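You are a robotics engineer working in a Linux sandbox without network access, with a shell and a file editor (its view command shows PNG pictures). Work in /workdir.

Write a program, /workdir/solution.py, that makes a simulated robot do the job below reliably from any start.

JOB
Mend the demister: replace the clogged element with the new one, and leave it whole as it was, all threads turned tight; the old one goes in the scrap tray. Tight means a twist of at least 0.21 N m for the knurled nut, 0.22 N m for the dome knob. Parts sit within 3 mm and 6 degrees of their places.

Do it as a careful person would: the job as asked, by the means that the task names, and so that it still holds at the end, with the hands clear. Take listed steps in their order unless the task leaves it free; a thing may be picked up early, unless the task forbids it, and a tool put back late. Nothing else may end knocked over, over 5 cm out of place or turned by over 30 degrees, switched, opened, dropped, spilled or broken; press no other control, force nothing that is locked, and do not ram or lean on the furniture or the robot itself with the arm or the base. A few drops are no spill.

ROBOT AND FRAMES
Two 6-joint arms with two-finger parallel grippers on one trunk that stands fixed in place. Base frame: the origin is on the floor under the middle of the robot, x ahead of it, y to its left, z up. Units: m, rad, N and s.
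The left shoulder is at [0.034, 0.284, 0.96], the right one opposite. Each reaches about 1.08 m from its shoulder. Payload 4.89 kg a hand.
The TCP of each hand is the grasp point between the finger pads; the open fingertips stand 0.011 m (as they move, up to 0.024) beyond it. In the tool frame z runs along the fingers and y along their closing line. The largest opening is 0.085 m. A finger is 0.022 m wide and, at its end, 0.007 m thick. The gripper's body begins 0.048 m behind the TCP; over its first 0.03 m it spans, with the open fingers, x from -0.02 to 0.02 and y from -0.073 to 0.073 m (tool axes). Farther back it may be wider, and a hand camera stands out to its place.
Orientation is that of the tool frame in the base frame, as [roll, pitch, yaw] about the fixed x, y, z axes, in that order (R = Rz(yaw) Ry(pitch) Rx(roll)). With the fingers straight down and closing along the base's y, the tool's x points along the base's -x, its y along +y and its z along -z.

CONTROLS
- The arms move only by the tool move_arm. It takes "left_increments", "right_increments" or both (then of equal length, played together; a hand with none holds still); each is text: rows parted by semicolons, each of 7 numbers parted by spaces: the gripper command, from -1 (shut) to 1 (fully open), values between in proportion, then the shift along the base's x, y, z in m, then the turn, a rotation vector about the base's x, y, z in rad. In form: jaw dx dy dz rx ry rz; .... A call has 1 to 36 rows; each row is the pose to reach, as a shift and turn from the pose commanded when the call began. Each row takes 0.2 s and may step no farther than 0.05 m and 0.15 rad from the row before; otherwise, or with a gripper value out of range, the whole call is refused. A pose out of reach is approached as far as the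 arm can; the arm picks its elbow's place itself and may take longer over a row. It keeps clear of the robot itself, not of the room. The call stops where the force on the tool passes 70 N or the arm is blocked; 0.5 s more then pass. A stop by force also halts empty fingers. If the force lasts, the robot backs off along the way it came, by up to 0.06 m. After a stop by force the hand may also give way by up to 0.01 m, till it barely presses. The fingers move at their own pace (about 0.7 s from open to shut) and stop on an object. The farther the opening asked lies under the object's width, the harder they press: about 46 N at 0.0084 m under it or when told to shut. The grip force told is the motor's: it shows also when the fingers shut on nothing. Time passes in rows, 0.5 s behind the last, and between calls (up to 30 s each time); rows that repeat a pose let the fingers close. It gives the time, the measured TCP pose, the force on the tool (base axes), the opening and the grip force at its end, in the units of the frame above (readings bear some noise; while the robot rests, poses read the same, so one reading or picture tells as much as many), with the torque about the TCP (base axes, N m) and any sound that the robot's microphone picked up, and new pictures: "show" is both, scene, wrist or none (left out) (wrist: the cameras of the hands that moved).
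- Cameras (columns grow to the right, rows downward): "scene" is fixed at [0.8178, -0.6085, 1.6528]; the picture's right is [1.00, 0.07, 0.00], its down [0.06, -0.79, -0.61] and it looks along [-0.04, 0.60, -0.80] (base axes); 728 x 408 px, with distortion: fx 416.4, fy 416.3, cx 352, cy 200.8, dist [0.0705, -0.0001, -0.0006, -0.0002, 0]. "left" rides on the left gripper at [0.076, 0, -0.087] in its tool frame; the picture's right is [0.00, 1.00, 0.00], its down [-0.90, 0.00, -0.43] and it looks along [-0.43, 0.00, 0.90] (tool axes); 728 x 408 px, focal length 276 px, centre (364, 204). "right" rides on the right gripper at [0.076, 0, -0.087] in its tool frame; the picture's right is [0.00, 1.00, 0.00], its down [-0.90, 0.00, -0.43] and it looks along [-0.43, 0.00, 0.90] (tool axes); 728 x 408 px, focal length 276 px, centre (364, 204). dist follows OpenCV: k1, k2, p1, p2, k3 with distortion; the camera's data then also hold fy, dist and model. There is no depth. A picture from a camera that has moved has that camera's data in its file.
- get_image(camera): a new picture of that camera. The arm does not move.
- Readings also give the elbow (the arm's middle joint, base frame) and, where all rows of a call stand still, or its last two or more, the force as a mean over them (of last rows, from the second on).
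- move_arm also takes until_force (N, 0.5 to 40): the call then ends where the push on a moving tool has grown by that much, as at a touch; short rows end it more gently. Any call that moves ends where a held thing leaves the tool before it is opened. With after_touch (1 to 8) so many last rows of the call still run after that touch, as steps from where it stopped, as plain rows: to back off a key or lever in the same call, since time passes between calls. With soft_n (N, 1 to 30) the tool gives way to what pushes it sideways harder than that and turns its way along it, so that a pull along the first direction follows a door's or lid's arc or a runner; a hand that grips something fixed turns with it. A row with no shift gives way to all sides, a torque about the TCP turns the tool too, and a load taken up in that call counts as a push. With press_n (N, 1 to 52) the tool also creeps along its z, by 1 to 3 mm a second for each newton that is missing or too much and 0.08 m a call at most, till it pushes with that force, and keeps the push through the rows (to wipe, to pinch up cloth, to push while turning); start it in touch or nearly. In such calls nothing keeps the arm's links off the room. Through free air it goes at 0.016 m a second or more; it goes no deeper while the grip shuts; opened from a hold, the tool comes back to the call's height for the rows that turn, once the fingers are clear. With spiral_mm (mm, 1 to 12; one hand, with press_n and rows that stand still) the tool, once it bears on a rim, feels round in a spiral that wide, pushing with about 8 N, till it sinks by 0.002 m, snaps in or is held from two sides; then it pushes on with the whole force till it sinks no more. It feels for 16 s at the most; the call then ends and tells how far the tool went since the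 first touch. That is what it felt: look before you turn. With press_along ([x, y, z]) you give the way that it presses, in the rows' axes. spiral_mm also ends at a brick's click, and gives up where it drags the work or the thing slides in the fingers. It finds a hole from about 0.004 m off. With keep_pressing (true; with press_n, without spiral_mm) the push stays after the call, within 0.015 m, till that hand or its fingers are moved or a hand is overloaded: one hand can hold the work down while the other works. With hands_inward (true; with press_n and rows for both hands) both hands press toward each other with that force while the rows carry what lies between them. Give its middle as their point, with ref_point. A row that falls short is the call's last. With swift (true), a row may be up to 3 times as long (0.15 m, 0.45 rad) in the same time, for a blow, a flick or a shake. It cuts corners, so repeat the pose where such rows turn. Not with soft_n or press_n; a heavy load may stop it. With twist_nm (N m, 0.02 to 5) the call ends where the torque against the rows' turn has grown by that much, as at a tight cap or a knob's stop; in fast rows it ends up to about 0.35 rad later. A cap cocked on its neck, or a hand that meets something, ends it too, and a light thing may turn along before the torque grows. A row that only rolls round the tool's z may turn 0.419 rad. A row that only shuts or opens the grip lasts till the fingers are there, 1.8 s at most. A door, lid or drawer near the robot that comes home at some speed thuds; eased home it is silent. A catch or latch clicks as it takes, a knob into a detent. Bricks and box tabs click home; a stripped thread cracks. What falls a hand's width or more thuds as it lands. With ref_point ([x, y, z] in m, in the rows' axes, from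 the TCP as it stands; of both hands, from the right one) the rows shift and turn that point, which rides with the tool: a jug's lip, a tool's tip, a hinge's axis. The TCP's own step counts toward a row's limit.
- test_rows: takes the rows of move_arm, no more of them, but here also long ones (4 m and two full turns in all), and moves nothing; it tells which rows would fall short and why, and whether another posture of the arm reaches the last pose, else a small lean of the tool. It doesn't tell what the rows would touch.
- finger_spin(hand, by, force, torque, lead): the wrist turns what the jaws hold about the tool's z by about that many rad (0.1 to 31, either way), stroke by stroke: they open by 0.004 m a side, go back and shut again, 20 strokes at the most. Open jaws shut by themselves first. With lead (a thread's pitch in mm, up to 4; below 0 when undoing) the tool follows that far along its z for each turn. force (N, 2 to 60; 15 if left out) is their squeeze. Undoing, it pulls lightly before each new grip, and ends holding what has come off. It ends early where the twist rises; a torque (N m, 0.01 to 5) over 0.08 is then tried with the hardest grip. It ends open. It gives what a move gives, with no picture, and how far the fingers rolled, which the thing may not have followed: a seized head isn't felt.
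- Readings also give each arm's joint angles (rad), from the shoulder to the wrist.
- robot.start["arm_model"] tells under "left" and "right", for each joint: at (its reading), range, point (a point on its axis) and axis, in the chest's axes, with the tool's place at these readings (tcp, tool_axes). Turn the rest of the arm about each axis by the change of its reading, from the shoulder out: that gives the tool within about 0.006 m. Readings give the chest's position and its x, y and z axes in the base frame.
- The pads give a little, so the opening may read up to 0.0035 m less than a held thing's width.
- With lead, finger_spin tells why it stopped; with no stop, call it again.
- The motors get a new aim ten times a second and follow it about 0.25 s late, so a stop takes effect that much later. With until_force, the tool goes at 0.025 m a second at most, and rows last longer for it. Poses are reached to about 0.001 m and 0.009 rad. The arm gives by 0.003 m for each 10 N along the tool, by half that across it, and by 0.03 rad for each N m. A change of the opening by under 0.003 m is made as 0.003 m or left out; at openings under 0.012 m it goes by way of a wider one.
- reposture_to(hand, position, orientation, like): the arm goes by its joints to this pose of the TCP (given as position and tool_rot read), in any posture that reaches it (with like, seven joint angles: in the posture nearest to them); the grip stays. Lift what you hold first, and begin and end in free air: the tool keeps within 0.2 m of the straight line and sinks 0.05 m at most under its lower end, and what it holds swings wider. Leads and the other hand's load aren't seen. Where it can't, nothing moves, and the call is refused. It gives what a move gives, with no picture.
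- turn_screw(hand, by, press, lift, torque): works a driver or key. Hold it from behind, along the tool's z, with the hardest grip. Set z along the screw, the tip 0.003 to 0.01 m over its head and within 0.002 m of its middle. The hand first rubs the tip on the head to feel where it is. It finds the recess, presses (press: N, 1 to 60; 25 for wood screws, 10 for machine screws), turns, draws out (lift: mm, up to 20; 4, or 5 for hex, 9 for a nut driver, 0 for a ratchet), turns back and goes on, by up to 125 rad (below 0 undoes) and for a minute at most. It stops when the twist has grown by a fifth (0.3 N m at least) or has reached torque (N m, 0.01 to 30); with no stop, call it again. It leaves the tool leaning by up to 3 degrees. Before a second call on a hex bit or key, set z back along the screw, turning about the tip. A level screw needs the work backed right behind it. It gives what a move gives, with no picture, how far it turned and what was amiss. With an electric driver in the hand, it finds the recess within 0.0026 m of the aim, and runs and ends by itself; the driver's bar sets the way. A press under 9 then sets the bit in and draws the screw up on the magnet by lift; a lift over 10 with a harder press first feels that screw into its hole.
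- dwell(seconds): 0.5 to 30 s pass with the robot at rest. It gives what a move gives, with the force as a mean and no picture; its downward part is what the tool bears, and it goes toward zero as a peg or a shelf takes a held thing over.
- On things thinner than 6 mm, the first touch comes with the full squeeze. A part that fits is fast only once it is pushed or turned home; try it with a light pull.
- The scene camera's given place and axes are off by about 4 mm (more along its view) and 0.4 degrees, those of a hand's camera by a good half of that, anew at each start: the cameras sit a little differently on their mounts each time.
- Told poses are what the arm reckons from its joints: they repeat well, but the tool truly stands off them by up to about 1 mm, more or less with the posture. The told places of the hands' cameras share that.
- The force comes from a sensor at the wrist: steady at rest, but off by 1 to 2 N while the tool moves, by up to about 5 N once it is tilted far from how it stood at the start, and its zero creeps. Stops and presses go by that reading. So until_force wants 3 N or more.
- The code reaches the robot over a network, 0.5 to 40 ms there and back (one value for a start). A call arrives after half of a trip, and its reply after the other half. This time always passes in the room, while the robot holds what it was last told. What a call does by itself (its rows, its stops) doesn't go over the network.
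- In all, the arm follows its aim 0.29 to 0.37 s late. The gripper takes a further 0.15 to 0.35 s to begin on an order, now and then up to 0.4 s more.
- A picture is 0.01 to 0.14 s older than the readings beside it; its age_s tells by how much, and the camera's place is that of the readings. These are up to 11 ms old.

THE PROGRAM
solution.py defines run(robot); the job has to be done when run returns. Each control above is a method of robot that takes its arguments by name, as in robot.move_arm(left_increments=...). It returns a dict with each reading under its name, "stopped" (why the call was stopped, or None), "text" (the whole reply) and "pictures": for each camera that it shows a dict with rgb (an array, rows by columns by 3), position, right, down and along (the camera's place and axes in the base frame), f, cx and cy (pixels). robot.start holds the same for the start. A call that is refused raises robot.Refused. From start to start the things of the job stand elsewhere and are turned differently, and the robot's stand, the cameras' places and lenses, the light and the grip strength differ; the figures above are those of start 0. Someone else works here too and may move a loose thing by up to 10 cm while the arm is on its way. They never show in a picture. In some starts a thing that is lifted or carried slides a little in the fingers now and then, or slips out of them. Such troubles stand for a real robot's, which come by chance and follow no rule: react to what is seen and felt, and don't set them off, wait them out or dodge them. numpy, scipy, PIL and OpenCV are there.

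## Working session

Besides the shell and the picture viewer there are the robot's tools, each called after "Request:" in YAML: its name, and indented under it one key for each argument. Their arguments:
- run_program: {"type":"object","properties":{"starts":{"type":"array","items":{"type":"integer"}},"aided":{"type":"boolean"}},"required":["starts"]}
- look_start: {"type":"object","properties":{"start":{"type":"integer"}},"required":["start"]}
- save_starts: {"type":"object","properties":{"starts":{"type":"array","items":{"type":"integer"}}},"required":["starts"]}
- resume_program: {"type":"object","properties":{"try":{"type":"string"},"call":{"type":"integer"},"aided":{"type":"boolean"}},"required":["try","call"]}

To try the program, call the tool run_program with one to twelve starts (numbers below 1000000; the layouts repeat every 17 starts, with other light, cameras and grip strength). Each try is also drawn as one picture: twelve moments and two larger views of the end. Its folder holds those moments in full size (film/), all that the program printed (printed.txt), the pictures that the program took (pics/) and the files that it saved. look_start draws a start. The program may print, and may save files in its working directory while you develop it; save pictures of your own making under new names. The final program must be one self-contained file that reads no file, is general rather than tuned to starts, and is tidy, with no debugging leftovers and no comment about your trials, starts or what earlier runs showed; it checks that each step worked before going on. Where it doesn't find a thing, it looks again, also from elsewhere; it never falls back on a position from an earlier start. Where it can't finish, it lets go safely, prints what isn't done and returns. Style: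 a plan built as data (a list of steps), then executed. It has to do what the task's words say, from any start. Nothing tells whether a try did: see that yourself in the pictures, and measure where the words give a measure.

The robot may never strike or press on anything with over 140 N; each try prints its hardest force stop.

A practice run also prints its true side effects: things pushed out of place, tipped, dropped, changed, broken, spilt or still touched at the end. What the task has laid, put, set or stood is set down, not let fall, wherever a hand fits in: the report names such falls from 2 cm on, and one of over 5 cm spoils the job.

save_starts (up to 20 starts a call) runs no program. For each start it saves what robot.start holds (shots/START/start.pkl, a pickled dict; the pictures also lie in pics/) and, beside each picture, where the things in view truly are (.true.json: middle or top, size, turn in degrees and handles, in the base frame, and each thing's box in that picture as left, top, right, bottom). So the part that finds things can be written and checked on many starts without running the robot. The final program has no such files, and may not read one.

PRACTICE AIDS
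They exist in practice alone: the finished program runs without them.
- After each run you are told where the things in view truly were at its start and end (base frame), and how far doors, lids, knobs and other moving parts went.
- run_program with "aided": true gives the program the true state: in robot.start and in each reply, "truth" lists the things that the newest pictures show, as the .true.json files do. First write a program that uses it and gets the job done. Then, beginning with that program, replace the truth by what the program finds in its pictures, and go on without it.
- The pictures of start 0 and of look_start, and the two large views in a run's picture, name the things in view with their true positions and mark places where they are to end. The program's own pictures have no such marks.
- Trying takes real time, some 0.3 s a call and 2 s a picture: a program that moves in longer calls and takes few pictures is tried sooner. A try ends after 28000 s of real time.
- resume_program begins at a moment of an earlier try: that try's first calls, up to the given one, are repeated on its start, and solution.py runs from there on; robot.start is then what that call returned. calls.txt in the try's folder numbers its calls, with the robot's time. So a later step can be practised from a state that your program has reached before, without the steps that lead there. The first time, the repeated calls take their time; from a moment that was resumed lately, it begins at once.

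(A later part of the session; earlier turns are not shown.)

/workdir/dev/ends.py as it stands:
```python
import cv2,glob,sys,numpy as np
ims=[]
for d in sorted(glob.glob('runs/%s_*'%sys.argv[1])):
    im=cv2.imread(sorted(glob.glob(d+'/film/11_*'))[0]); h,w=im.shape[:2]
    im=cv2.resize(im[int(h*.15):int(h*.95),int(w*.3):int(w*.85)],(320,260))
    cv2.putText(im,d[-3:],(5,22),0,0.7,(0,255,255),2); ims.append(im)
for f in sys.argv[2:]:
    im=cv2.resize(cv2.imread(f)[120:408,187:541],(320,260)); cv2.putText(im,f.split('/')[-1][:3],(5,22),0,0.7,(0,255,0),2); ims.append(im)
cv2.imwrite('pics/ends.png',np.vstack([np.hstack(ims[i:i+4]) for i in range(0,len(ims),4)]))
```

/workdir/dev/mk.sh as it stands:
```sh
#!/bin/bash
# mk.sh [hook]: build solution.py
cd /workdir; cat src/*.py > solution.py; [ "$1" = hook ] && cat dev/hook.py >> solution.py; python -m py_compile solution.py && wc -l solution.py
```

View /workdir/runs/031_start186/film.png

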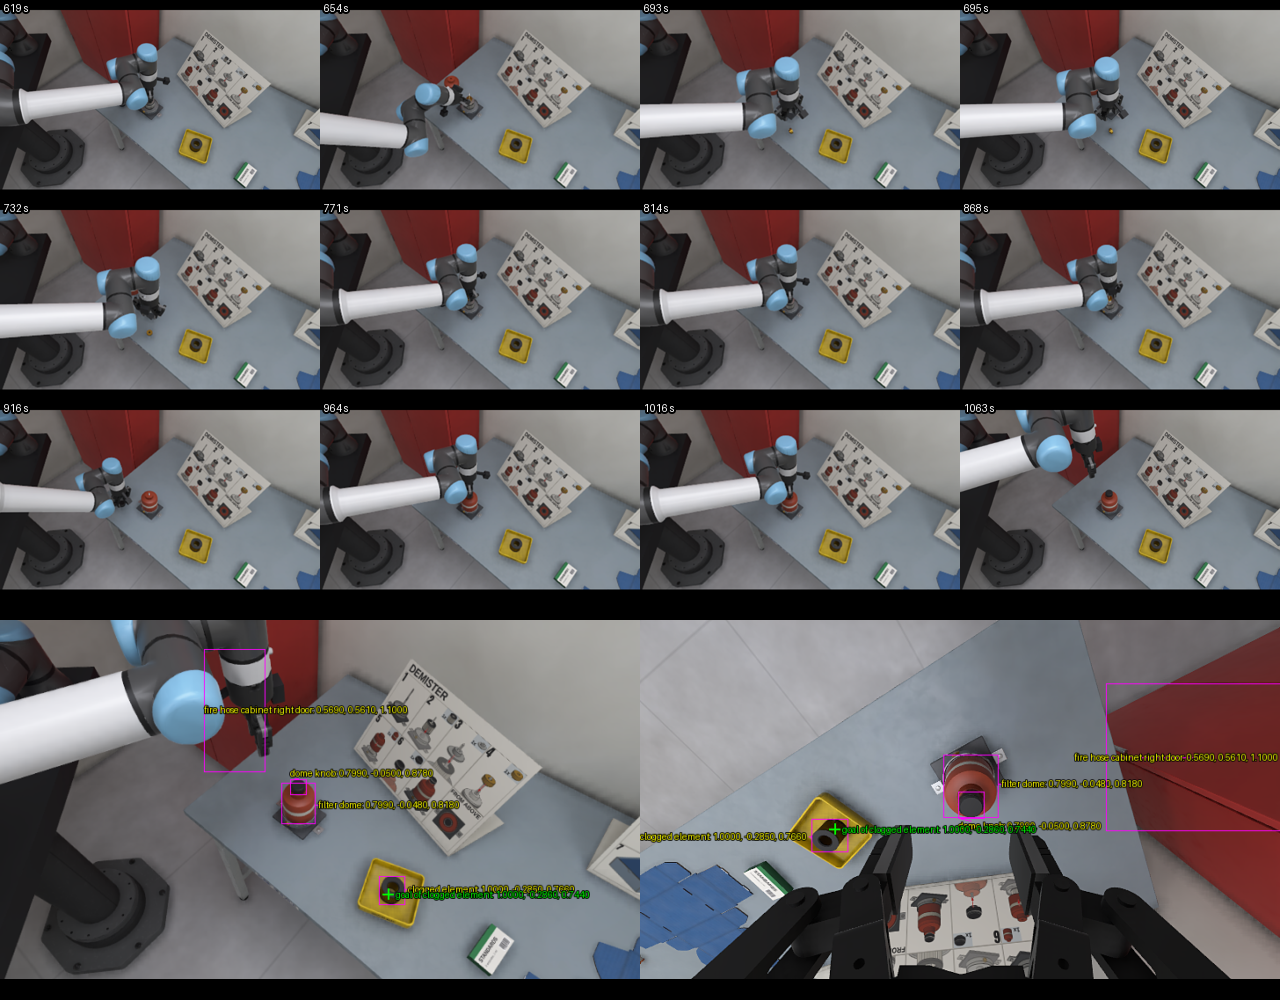

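```bash
cd /workdir; grep -v best_place runs/031_start186/log.txt | grep -B14 -A9 TURNED | cut -c1-270; grep -E "filter dome \[" runs/031_start186/log.txt | sed -E 's/^(#[0-9]+) PIC [a-z]+ ([^ ]*) \|.*(filter dome \[[^;]*).*/\1 \2 \3/' | cut -c1-150
```

```text
       fit foot [ 0.7938 -0.0494  0.8942] axis [0.3259 0.02   0.9452] support 0.46 n 186
       fit foot [ 0.795  -0.0493  0.8944] axis [0.2537 0.0161 0.9672] support 0.56 n 185
       fit foot [ 0.8016 -0.049   0.8997] axis [0.1371 0.0097 0.9905] support 0.63 n 158
       fit foot [ 0.7974 -0.0493  0.8943] axis [-0.0256  0.0008  0.9997] support 0.86 n 152
       fit foot [ 0.8005 -0.049   0.8967] axis [-0.1481 -0.006   0.989 ] support 0.67 n 139
       fit foot [ 0.7919 -0.0495  0.8884] axis [-0.2793 -0.0133  0.9601] support 0.50 n 155
       fit foot [ 0.7956 -0.0499  0.8927] axis [-0.4048 -0.0202  0.9142] support 0.41 n 150
       fit foot [ 0.8058 -0.0491  0.8753] axis [-0.5206 -0.0267  0.8534] support 0.41 n 169
#138 t924 rt462 move<lower_on_stud<mount_part<transfer  p[0.7987, -0.0495, 0.9144] q6 -2.90 F[-0.1, 0.0, -0.1] Tz -0.02 w 0.0348 g46 
#139 t925 rt465 feel<lower_on_stud<mount_part<transfer {'until_force': 4.0} p[0.799, -0.0491, 0.9035] q6 -2.90 F[0.1, -0.6, 0.2] Tz -0.03 w 0.0348 g45 stopped in row 4 (right hand): the force on the tool changed by as much as was asked; the commanded pose now lies on th
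#140 t943 rt501 spiral<lower_on_stud<mount_part<transfer {'press_n': 8, 'spiral_mm': 4, 'press_along': [0, 0, -1]} p[0.7998, -0.0492, 0.8979] q6 -2.88 F[-28.0, -17.5, 13.4] Tz -0.05 w 0.0348 g46 the right tool went since the first touch: [0.0006, 0.0002, -0.0008]
#141 t944 rt504 spiral<lower_on_stud<mount_part<transfer  p[0.7998, -0.0492, 0.8979] q6 -2.88 F[-11.9, -7.3, 10.3] Tz -0.02 w 0.0348 g46 
#142 t946 rt506 open<regrip<start_thread<mount_part  p[0.7997, -0.0493, 0.8979] q6 -2.88 F[-0.1, -0.6, 0.2] Tz -0.02 w 0.0455 g0 
#143 t947 rt508 move<regrip<start_thread<mount_part  p[0.8014, -0.0485, 0.8979] q6 -2.89 F[-0.4, -0.5, -0.3] Tz 0.00 w 0.0455 g0 
       TURNED 0.024 move<regrip<start_thread<mount_part
#144 t948 rt509 move<regrip<start_thread<mount_part  p[0.7984, -0.0491, 0.9018] q6 -2.88 F[0.1, 0.2, -0.5] Tz -0.01 w 0.0455 g0 
#145 t949 rt510 roll<regrip<start_thread<mount_part  p[0.7984, -0.0492, 0.9016] q6 -2.90 F[0.2, -0.1, -0.6] Tz -0.01 w 0.0455 g0 
#146 t950 rt512 shut<grasp<regrip<start_thread  p[0.7985, -0.0495, 0.9018] q6 -2.90 F[0.4, -1.4, -0.4] Tz 0.00 w 0.0348 g46 
#147 t955 rt525 roll<start_thread<mount_part<transfer {'press_n': 5, 'twist_nm': 0.15} p[0.7985, -0.0498, 0.901] q6 2.90 F[-1.7, -3.5, 6.0] Tz 0.01 w 0.0348 g46 
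#148 t957 rt529 start_thread<mount_part<transfer<_resumed  p[0.7985, -0.0499, 0.9011] q6 2.90 F[0.2, -0.3, -2.5] Tz -0.03 w 0.0348 g46 
#149 t959 rt531 open<regrip<run_down<mount_part  p[0.7985, -0.05, 0.902] q6 2.90 F[-0.4, 0.2, -0.2] Tz -0.01 w 0.0455 g0 
#150 t960 rt532 move<regrip<run_down<mount_part  p[0.7984, -0.049, 0.9012] q6 2.90 F[-0.5, -0.1, 0.3] Tz -0.01 w 0.0455 g0 
#151 t964 rt536 roll<regrip<run_down<mount_part  p[0.7981, -0.0489, 0.9013] q6 -2.90 F[0.4, -0.5, -0.6] Tz 0.00 w 0.0455 g0 
#152 t966 rt541 shut<grasp<regrip<run_down  p[0.7984, -0.0496, 0.9017] q6 -2.90 F[0.2, -0.3, -0.5] Tz -0.03 w 0.0352 g45 
#1 look<other_views<seek<take filter dome [0.71, 0.085, 0.79] tilt 0 yaw -44.0
#115 look<check_hold<take<transfer filter dome [0.708, 0.085, 0.949] tilt 0 yaw -44.0
#117 look<check_hold<carry<lower_on_stud filter dome [0.799, -0.048, 0.949] tilt 0 yaw -52.0
#119 look<check_hold<lower_on_stud<mount_part filter dome [0.799, -0.048, 0.941] tilt 0 yaw -52.0
#124 look<sight<release<mount_part filter dome [0.799, -0.048, 0.818] tilt 0 yaw -52.0
```

```bash
cd /workdir; dev/mk.sh; cp solution.py dev/final_candidate_3.py; diff dev/final_candidate_2.py solution.py | grep -c '^[<>]'; awk 'length>120{print FNR}' solution.py; python -m pyflakes solution.py 2>&1 | head; grep -nE "pickle|open\(|truth|_say" solution.py | grep -v "arm.open\|def open"
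```

```text
1397 solution.py
74
python3.13: No module named pyflakes
```

Request:
run_program:
  starts: [196,197,198,199,200,201,202,203,204,205,206,207]

```text
start 196: the program ran to its end; ended at 760 s after 367 calls; force stops 0; side effects: none; picture: runs/032_start196/film.png
truly, at the start (base frame, m): element middle [0.839, -0.303, 0.762], turned -105.0 degrees; filter dome middle [0.764, -0.156, 0.818], turned -45.0 degrees; dome knob middle [0.764, -0.156, 0.878], turned -45.0 degrees; scrap tray top [0.967, -0.386, 0.744], turned -29.0 degrees; fire hose cabinet right door middle [0.533, 0.455, 1.1], turned to 0.0 degrees (shut 0.0, open 100.0)
truly, at the end (base frame, m): element middle [0.764, -0.156, 0.79], turned -98.0 degrees; filter dome middle [0.764, -0.156, 0.818], turned -45.0 degrees; dome knob middle [0.764, -0.156, 0.878], turned 156.0 degrees; clogged element middle [0.963, -0.383, 0.766], turned -52.0 degrees; scrap tray top [0.967, -0.386, 0.744], turned -29.0 degrees; fire hose cabinet right door middle [0.533, 0.455, 1.1], turned to 0.0 degrees (shut 0.0, open 100.0)
truly, parts that move: fire hose cabinet right door turns from 0 (shut) to 100 (open) degrees: 0 at the start, 0 to 0 on the way, 0 at the end; blue mailer left inner wall turns from 90 (shut) to 0 (open) degrees: 0 at the start, 0 to 0 on the way, 0 at the end; blue mailer left wall top turns from 90 (shut) to 0 (open) degrees: 0 at the start, 0 to 0 on the way, 0 at the end; blue mailer left outer wall turns from 90 (shut) to 0 (open) degrees: -0 at the start, -0 to -0 on the way, -0 at the end; blue mailer left back ear turns from 90 (shut) to 0 (open) degrees: 0 at the start, 0 to 0 on the way, 0 at the end; blue mailer left front ear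 turns from 90 (shut) to 0 (open) degrees: -0 at the start, -0 to -0 on the way, -0 at the end
Done: draw the left arm back.
Done: find the demister.
Done: measure the demister.
Done: find the new element.
Done: find the scrap tray and free room.
Done: unscrew the dome knob.
Done: lift the dome off.
Done: unscrew the knurled nut.
Done: lift the clamp plate off.
Done: put the clogged element in the scrap tray.
Done: fit the new element.
Done: fit the clamp plate.
Done: screw the knurled nut tight.
Done: fit the dome.
Done: screw the dome knob tight.
Done: stand clear.

start 197: the program ran to its end; ended at 716 s after 352 calls; force stops 0; side effects: none; picture: runs/032_start197/film.png
truly, at the start (base frame, m): element middle [0.829, -0.29, 0.762], turned 121.0 degrees; filter dome middle [0.834, -0.085, 0.818], turned -45.0 degrees; dome knob middle [0.834, -0.085, 0.878], turned -45.0 degrees; scrap tray top [0.974, -0.232, 0.744], turned 139.0 degrees; fire hose cabinet right door middle [0.604, 0.526, 1.1], turned to 0.0 degrees (shut 0.0, open 100.0)
truly, at the end (base frame, m): element middle [0.834, -0.086, 0.79], turned 135.0 degrees; filter dome middle [0.835, -0.084, 0.818], turned -53.0 degrees; dome knob middle [0.834, -0.085, 0.878], turned -171.0 degrees; clogged element middle [0.975, -0.229, 0.766], turned -59.0 degrees; scrap tray top [0.974, -0.232, 0.744], turned 139.0 degrees; fire hose cabinet right door middle [0.604, 0.526, 1.1], turned to 0.0 degrees (shut 0.0, open 100.0); scrap tray middle [0.974, -0.232, 0.755], turned 139.0 degrees
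truly, parts that move: fire hose cabinet right door turns from 0 (shut) to 100 (open) degrees: 0 at the start, 0 to 0 on the way, 0 at the end
Done: draw the left arm back.
Done: find the demister.
Done: measure the demister.
Done: find the new element.
Done: find the scrap tray and free room.
Done: unscrew the dome knob.
Done: lift the dome off.
Done: unscrew the knurled nut.
Done: lift the clamp plate off.
Done: put the clogged element in the scrap tray.
Done: fit the new element.
Done: fit the clamp plate.
Done: screw the knurled nut tight.
Done: fit the dome.
Done: screw the dome knob tight.
Done: stand clear.

start 198: the program ran to its end; ended at 742 s after 360 calls; force stops 0; side effects: none; picture: runs/032_start198/film.png
truly, at the start (base frame, m): element middle [0.681, -0.291, 0.762], turned 56.0 degrees; filter dome middle [0.764, -0.226, 0.818], turned -45.0 degrees; dome knob middle [0.764, -0.226, 0.878], turned -45.0 degrees; scrap tray top [0.867, -0.434, 0.744], turned -108.0 degrees; fire hose cabinet right door middle [0.533, 0.385, 1.1], turned to 0.0 degrees (shut 0.0, open 100.0)
truly, at the end (base frame, m): element middle [0.764, -0.227, 0.79], turned 41.0 degrees; filter dome middle [0.764, -0.227, 0.818], turned -45.0 degrees; dome knob middle [0.764, -0.226, 0.878], turned -174.0 degrees; clogged element middle [0.863, -0.432, 0.766], turned -41.0 degrees; scrap tray top [0.867, -0.434, 0.744], turned -108.0 degrees; fire hose cabinet right door middle [0.533, 0.385, 1.1], turned to 0.0 degrees (shut 0.0, open 100.0); demister leaflet middle [0.958, -0.092, 0.873], turned -59.0 degrees; scrap tray middle [0.867, -0.434, 0.755], turned -108.0 degrees
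truly, parts that move: fire hose cabinet right door turns from 0 (shut) to 100 (open) degrees: 0 at the start, 0 to 0 on the way, 0 at the end; blue mailer left inner wall turns from 90 (shut) to 0 (open) degrees: 0 at the start, 0 to 0 on the way, 0 at the end
Done: draw the left arm back.
Done: find the demister.
Done: measure the demister.
Done: find the new element.
Done: find the scrap tray and free room.
Done: unscrew the dome knob.
Done: lift the dome off.
Done: unscrew the knurled nut.
Done: lift the clamp plate off.
Done: put the clogged element in the scrap tray.
Done: fit the new element.
Done: fit the clamp plate.
Done: screw the knurled nut tight.
Done: fit the dome.
Done: screw the dome knob tight.
Done: stand clear.

start 199: the program ran to its end; ended at 719 s after 345 calls; force stops 0; side effects: none; picture: runs/032_start199/film.png
truly, at the start (base frame, m): element middle [0.678, -0.164, 0.762], turned 49.0 degrees; filter dome middle [0.799, -0.12, 0.818], turned -45.0 degrees; dome knob middle [0.799, -0.12, 0.878], turned -45.0 degrees; scrap tray top [1.013, -0.297, 0.744], turned -64.0 degrees
truly, at the end (base frame, m): element middle [0.799, -0.121, 0.79], turned 49.0 degrees; filter dome middle [0.798, -0.12, 0.818], turned -45.0 degrees; dome knob middle [0.799, -0.12, 0.878], turned 124.0 degrees; clogged element middle [1.01, -0.295, 0.766], turned -66.0 degrees; scrap tray top [1.014, -0.297, 0.744], turned -64.0 degrees; fire hose cabinet right door middle [0.569, 0.491, 1.1], turned to 0.0 degrees (shut 0.0, open 100.0)
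truly, parts that move: fire hose cabinet right door turns from 0 (shut) to 100 (open) degrees: 0 at the start, 0 to 0 on the way, 0 at the end; blue mailer left inner wall turns from 90 (shut) to 0 (open) degrees: 0 at the start, 0 to 0 on the way, 0 at the end
Done: draw the left arm back.
Done: find the demister.
Done: measure the demister.
Done: find the new element.
Done: find the scrap tray and free room.
Done: unscrew the dome knob.
Done: lift the dome off.
Done: unscrew the knurled nut.
Done: lift the clamp plate off.
Done: put the clogged element in the scrap tray.
Done: fit the new element.
Done: fit the clamp plate.
Done: screw the knurled nut tight.
Done: fit the dome.
Done: screw the dome knob tight.
Done: stand clear.

start 200: the program ran to its end; ended at 742 s after 355 calls; force stops 0; side effects: none; picture: runs/032_start200/film.png
truly, at the start (base frame, m): element middle [0.896, -0.037, 0.762], turned -156.0 degrees; filter dome middle [0.764, -0.085, 0.818], turned -45.0 degrees; dome knob middle [0.764, -0.085, 0.878], turned -45.0 degrees; scrap tray top [0.929, -0.245, 0.744], turned 77.0 degrees; fire hose cabinet right door middle [0.533, 0.526, 1.1], turned to 0.0 degrees (shut 0.0, open 100.0)
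truly, at the end (base frame, m): element middle [0.763, -0.085, 0.79], turned -170.0 degrees; filter dome middle [0.763, -0.085, 0.818], turned -48.0 degrees; dome knob middle [0.764, -0.085, 0.878], turned -171.0 degrees; clogged element middle [0.928, -0.244, 0.766], turned -37.0 degrees; scrap tray top [0.929, -0.245, 0.744], turned 77.0 degrees; fire hose cabinet right door middle [0.533, 0.526, 1.1], turned to 0.0 degrees (shut 0.0, open 100.0); scrap tray middle [0.929, -0.245, 0.755], turned 77.0 degrees
truly, parts that move: fire hose cabinet right door turns from 0 (shut) to 100 (open) degrees: 0 at the start, 0 to 0 on the way, 0 at the end; blue mailer left inner wall turns from 90 (shut) to 0 (open) degrees: 0 at the start, 0 to 0 on the way, 0 at the end
Done: draw the left arm back.
Done: find the demister.
Done: measure the demister.
Done: find the new element.
Done: find the scrap tray and free room.
Done: unscrew the dome knob.
Done: lift the dome off.
Done: unscrew the knurled nut.
Done: lift the clamp plate off.
Done: put the clogged element in the scrap tray.
Done: fit the new element.
Done: fit the clamp plate.
Done: screw the knurled nut tight.
Done: fit the dome.
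Done: screw the dome knob tight.
Done: stand clear.

start 201: the program ran to its end; ended at 742 s after 357 calls; force stops 0; side effects: none; picture: runs/032_start201/film.png
truly, at the start (base frame, m): element middle [0.737, -0.256, 0.762], turned -48.0 degrees; filter dome middle [0.764, -0.085, 0.818], turned -45.0 degrees; dome knob middle [0.764, -0.085, 0.878], turned -45.0 degrees; scrap tray top [1.016, -0.3, 0.744], turned -8.0 degrees; fire hose cabinet right door middle [0.533, 0.526, 1.1], turned to 0.0 degrees (shut 0.0, open 100.0)
truly, at the end (base frame, m): element middle [0.763, -0.085, 0.79], turned -33.0 degrees; filter dome middle [0.763, -0.084, 0.818], turned -45.0 degrees; dome knob middle [0.764, -0.085, 0.878], turned -167.0 degrees; clogged element middle [1.013, -0.299, 0.766], turned -90.0 degrees; scrap tray top [1.017, -0.3, 0.744], turned -8.0 degrees; fire hose cabinet right door middle [0.533, 0.526, 1.1], turned to 0.0 degrees (shut 0.0, open 100.0)
truly, parts that move: fire hose cabinet right door turns from 0 (shut) to 100 (open) degrees: 0 at the start, 0 to 0 on the way, 0 at the end; blue mailer left back ear turns from 90 (shut) to 0 (open) degrees: 0 at the start, 0 to 0 on the way, 0 at the end; blue mailer left inner wall turns from 90 (shut) to 0 (open) degrees: 0 at the start, 0 to 0 on the way, 0 at the end
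Done: draw the left arm back.
Done: find the demister.
Done: measure the demister.
Done: find the new element.
Done: find the scrap tray and free room.
Done: unscrew the dome knob.
Done: lift the dome off.
Done: unscrew the knurled nut.
Done: lift the clamp plate off.
Done: put the clogged element in the scrap tray.
Done: fit the new element.
Done: fit the clamp plate.
Done: screw the knurled nut tight.
Done: fit the dome.
Done: screw the dome knob tight.
Done: stand clear.

start 202: the program ran to its end; ended at 722 s after 357 calls; force stops 0; side effects: none; picture: runs/032_start202/film.png
truly, at the start (base frame, m): element middle [0.811, -0.348, 0.762], turned -167.0 degrees; filter dome middle [0.728, -0.191, 0.818], turned -45.0 degrees; dome knob middle [0.728, -0.191, 0.878], turned -45.0 degrees; scrap tray top [0.958, -0.411, 0.744], turned -62.0 degrees; fire hose cabinet right door middle [0.498, 0.42, 1.1], turned to 0.0 degrees (shut 0.0, open 100.0)
truly, at the end (base frame, m): element middle [0.729, -0.191, 0.79], turned -152.0 degrees; filter dome middle [0.729, -0.192, 0.818], turned -45.0 degrees; dome knob middle [0.728, -0.191, 0.878], turned 39.0 degrees; clogged element middle [0.958, -0.411, 0.766], turned -48.0 degrees; scrap tray top [0.958, -0.411, 0.744], turned -62.0 degrees; fire hose cabinet right door middle [0.498, 0.42, 1.1], turned to 0.0 degrees (shut 0.0, open 100.0)
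truly, parts that move: fire hose cabinet right door turns from 0 (shut) to 100 (open) degrees: 0 at the start, 0 to 0 on the way, 0 at the end; blue mailer left inner wall turns from 90 (shut) to 0 (open) degrees: 0 at the start, 0 to 0 on the way, 0 at the end; blue mailer left outer wall turns from 90 (shut) to 0 (open) degrees: -0 at the start, -0 to -0 on the way, -0 at the end; blue mailer left wall top turns from 90 (shut) to 0 (open) degrees: 0 at the start, 0 to 0 on the way, 0 at the end; blue mailer left front ear turns from 90 (shut) to 0 (open) degrees: -0 at the start, -0 to -0 on the way, -0 at the end; blue mailer left lid wing turns from 90 (shut) to 0 (open) degrees: 0 at the start, 0 to 0 on the way, 0 at the end
Done: draw the left arm back.
Done: find the demister.
Done: measure the demister.
Done: find the new element.
Done: find the scrap tray and free room.
Done: unscrew the dome knob.
Done: lift the dome off.
Done: unscrew the knurled nut.
Done: lift the clamp plate off.
Done: put the clogged element in the scrap tray.
Done: fit the new element.
Done: fit the clamp plate.
Done: screw the knurled nut tight.
Done: fit the dome.
Done: screw the dome knob tight.
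Done: stand clear.

start 203: the program ran to its end; ended at 744 s after 350 calls; force stops 0; side effects: none; picture: runs/032_start203/film.png
truly, at the start (base frame, m): element middle [0.83, -0.208, 0.762], turned 17.0 degrees; filter dome middle [0.799, -0.05, 0.818], turned -45.0 degrees; dome knob middle [0.799, -0.05, 0.878], turned -45.0 degrees; scrap tray top [0.999, -0.286, 0.744], turned -27.0 degrees; fire hose cabinet right door middle [0.569, 0.561, 1.1], turned to 0.0 degrees (shut 0.0, open 100.0)
truly, at the end (base frame, m): element middle [0.799, -0.049, 0.79], turned 23.0 degrees; filter dome middle [0.8, -0.049, 0.818], turned -45.0 degrees; dome knob middle [0.799, -0.05, 0.878], turned 175.0 degrees; clogged element middle [0.998, -0.285, 0.766], turned -60.0 degrees; scrap tray top [1.0, -0.286, 0.744], turned -27.0 degrees; fire hose cabinet right door middle [0.569, 0.561, 1.1], turned to 0.0 degrees (shut 0.0, open 100.0)
truly, parts that move: fire hose cabinet right door turns from 0 (shut) to 100 (open) degrees: 0 at the start, 0 to 0 on the way, 0 at the end; blue mailer left inner wall turns from 90 (shut) to 0 (open) degrees: 0 at the start, 0 to 0 on the way, 0 at the end; blue mailer left wall top turns from 90 (shut) to 0 (open) degrees: 0 at the start, 0 to 0 on the way, 0 at the end; blue mailer left outer wall turns from 90 (shut) to 0 (open) degrees: -0 at the start, -0 to -0 on the way, -0 at the end; blue mailer left back ear turns from 90 (shut) to 0 (open) degrees: 0 at the start, 0 to 0 on the way, 0 at the end; blue mailer left front ear turns from 90 (shut) to 0 (open) degrees: -0 at the start, -0 to -0 on the way, -0 at the end
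Done: draw the left arm back.
Done: find the demister.
Done: measure the demister.
Done: find the new element.
Done: find the scrap tray and free room.
Done: unscrew the dome knob.
Done: lift the dome off.
Done: unscrew the knurled nut.
Done: lift the clamp plate off.
Done: put the clogged element in the scrap tray.
Done: fit the new element.
Done: fit the clamp plate.
Done: screw the knurled nut tight.
Done: fit the dome.
Done: screw the dome knob tight.
Done: stand clear.

start 204: the program ran to its end; ended at 773 s after 383 calls; force stops 0; side effects: none; picture: runs/032_start204/film.png
truly, at the start (base frame, m): element middle [0.864, -0.068, 0.762], turned 41.0 degrees; filter dome middle [0.764, -0.085, 0.818], turned -45.0 degrees; dome knob middle [0.764, -0.085, 0.878], turned -45.0 degrees; scrap tray top [0.874, -0.232, 0.744], turned -60.0 degrees; fire hose cabinet right door middle [0.533, 0.526, 1.1], turned to 0.0 degrees (shut 0.0, open 100.0)
truly, at the end (base frame, m): element middle [0.763, -0.086, 0.79], turned 72.0 degrees; filter dome middle [0.763, -0.086, 0.818], turned -45.0 degrees; dome knob middle [0.764, -0.085, 0.878], turned -174.0 degrees; clogged element middle [0.872, -0.229, 0.766], turned -54.0 degrees; scrap tray top [0.874, -0.232, 0.744], turned -60.0 degrees; fire hose cabinet right door middle [0.533, 0.526, 1.1], turned to 0.0 degrees (shut 0.0, open 100.0); scrap tray middle [0.874, -0.232, 0.755], turned -60.0 degrees
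truly, parts that move: fire hose cabinet right door turns from 0 (shut) to 100 (open) degrees: 0 at the start, 0 to 0 on the way, 0 at the end
Done: draw the left arm back.
Done: find the demister.
Done: measure the demister.
Done: find the new element.
Done: find the scrap tray and free room.
Done: unscrew the dome knob.
Done: lift the dome off.
Done: unscrew the knurled nut.
Done: lift the clamp plate off.
Done: put the clogged element in the scrap tray.
Done: fit the new element.
Done: fit the clamp plate.
Done: screw the knurled nut tight.
Done: fit the dome.
Done: screw the dome knob tight.
Done: stand clear.

start 205: the program ran to its end; ended at 724 s after 369 calls; force stops 0; side effects: none; picture: runs/032_start205/film.png
truly, at the start (base frame, m): element middle [0.742, -0.385, 0.762], turned -164.0 degrees; filter dome middle [0.728, -0.191, 0.818], turned -45.0 degrees; dome knob middle [0.728, -0.191, 0.878], turned -45.0 degrees; scrap tray top [0.947, -0.336, 0.744], turned -63.0 degrees; fire hose cabinet right door middle [0.498, 0.42, 1.1], turned to 0.0 degrees (shut 0.0, open 100.0)
truly, at the end (base frame, m): element middle [0.728, -0.191, 0.79], turned -148.0 degrees; filter dome middle [0.728, -0.19, 0.818], turned -45.0 degrees; dome knob middle [0.728, -0.191, 0.878], turned -174.0 degrees; clogged element middle [0.944, -0.331, 0.766], turned -56.0 degrees; scrap tray top [0.947, -0.336, 0.744], turned -63.0 degrees; fire hose cabinet right door middle [0.498, 0.42, 1.1], turned to 0.0 degrees (shut 0.0, open 100.0)
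truly, parts that move: fire hose cabinet right door turns from 0 (shut) to 100 (open) degrees: 0 at the start, 0 to 0 on the way, 0 at the end; blue mailer left inner wall turns from 90 (shut) to 0 (open) degrees: 0 at the start, 0 to 0 on the way, 0 at the end; blue mailer left wall top turns from 90 (shut) to 0 (open) degrees: 0 at the start, 0 to 0 on the way, 0 at the end
Done: draw the left arm back.
Done: find the demister.
Done: measure the demister.
Done: find the new element.
Done: find the scrap tray and free room.
Done: unscrew the dome knob.
The dome slipped out of the fingers; fetching it again.
Done: lift the dome off.
Done: unscrew the knurled nut.
Done: lift the clamp plate off.
Done: put the clogged element in the scrap tray.
Done: fit the new element.
Done: fit the clamp plate.
Done: screw the knurled nut tight.
Done: fit the dome.
Done: screw the dome knob tight.
Done: stand clear.

start 206: the program ran to its end; ended at 806 s after 370 calls; force stops 0; side effects: none; picture: runs/032_start206/film.png
truly, at the start (base frame, m): element middle [0.755, -0.217, 0.762], turned 129.0 degrees; filter dome middle [0.764, -0.085, 0.818], turned -45.0 degrees; dome knob middle [0.764, -0.085, 0.878], turned -45.0 degrees; scrap tray top [0.955, -0.124, 0.744], turned -59.0 degrees; fire hose cabinet right door middle [0.533, 0.526, 1.1], turned to 0.0 degrees (shut 0.0, open 100.0)
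truly, at the end (base frame, m): element middle [0.764, -0.085, 0.79], turned 113.0 degrees; filter dome middle [0.764, -0.086, 0.818], turned -45.0 degrees; dome knob middle [0.764, -0.085, 0.878], turned -172.0 degrees; clogged element middle [0.955, -0.121, 0.766], turned 6.0 degrees; scrap tray top [0.955, -0.123, 0.744], turned -59.0 degrees; fire hose cabinet right door middle [0.533, 0.526, 1.1], turned to 0.0 degrees (shut 0.0, open 100.0); scrap tray middle [0.955, -0.123, 0.755], turned -59.0 degrees
truly, parts that move: fire hose cabinet right door turns from 0 (shut) to 100 (open) degrees: 0 at the start, 0 to 0 on the way, 0 at the end; blue mailer left inner wall turns from 90 (shut) to 0 (open) degrees: 0 at the start, 0 to 0 on the way, 0 at the end
Done: draw the left arm back.
Done: find the demister.
Done: measure the demister.
Done: find the new element.
Done: find the scrap tray and free room.
Done: unscrew the dome knob.
Done: lift the dome off.
Done: unscrew the knurled nut.
Done: lift the clamp plate off.
Done: put the clogged element in the scrap tray.
Done: fit the new element.
Done: fit the clamp plate.
Done: screw the knurled nut tight.
Done: fit the dome.
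Done: screw the dome knob tight.
Done: stand clear.

start 207: the program ran to its end; ended at 739 s after 350 calls; force stops 0; side effects: none; picture: runs/032_start207/film.png
truly, at the start (base frame, m): element middle [0.813, -0.215, 0.762], turned 21.0 degrees; filter dome middle [0.764, -0.085, 0.818], turned -45.0 degrees; dome knob middle [0.764, -0.085, 0.878], turned -45.0 degrees; scrap tray top [0.926, -0.364, 0.744], turned -38.0 degrees; fire hose cabinet right door middle [0.533, 0.526, 1.1], turned to 0.0 degrees (shut 0.0, open 100.0)
truly, at the end (base frame, m): element middle [0.763, -0.086, 0.79], turned 28.0 degrees; filter dome middle [0.765, -0.085, 0.818], turned -45.0 degrees; dome knob middle [0.764, -0.085, 0.878], turned 148.0 degrees; clogged element middle [0.924, -0.361, 0.766], turned -66.0 degrees; scrap tray top [0.926, -0.364, 0.744], turned -38.0 degrees; fire hose cabinet right door middle [0.533, 0.526, 1.1], turned to 0.0 degrees (shut 0.0, open 100.0)
truly, parts that move: fire hose cabinet right door turns from 0 (shut) to 100 (open) degrees: 0 at the start, 0 to 0 on the way, 0 at the end; blue mailer left inner wall turns from 90 (shut) to 0 (open) degrees: 0 at the start, 0 to 0 on the way, 0 at the end; blue mailer left wall top turns from 90 (shut) to 0 (open) degrees: 0 at the start, 0 to 0 on the way, 0 at the end; blue mailer left outer wall turns from 90 (shut) to 0 (open) degrees: -0 at the start, -0 to -0 on the way, -0 at the end; blue mailer left front ear turns from 90 (shut) to 0 (open) degrees: -0 at the start, -0 to -0 on the way, -0 at the end; blue mailer left back ear turns from 90 (shut) to 0 (open) degrees: 0 at the start, 0 to 0 on the way, 0 at the end
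Done: draw the left arm back.
Done: find the demister.
Done: measure the demister.
Done: find the new element.
Done: find the scrap tray and free room.
Done: unscrew the dome knob.
Done: lift the dome off.
Done: unscrew the knurled nut.
Done: lift the clamp plate off.
Done: put the clogged element in the scrap tray.
Done: fit the new element.
Done: fit the clamp plate.
Done: screw the knurled nut tight.
Done: fit the dome.
Done: screw the dome knob tight.
Done: stand clear.
```

```bash
cd /workdir; python dev/ends.py 032; for d in runs/032_*; do echo -n "${d: -3}:$(grep -c finger_spin $d/calls.txt) "; done; cmp solution.py runs/032_start196/solution.py && echo same
```

```text
196:4 197:4 198:4 199:4 200:4 201:4 202:4 203:4 204:4 205:4 206:4 207:4 same
```

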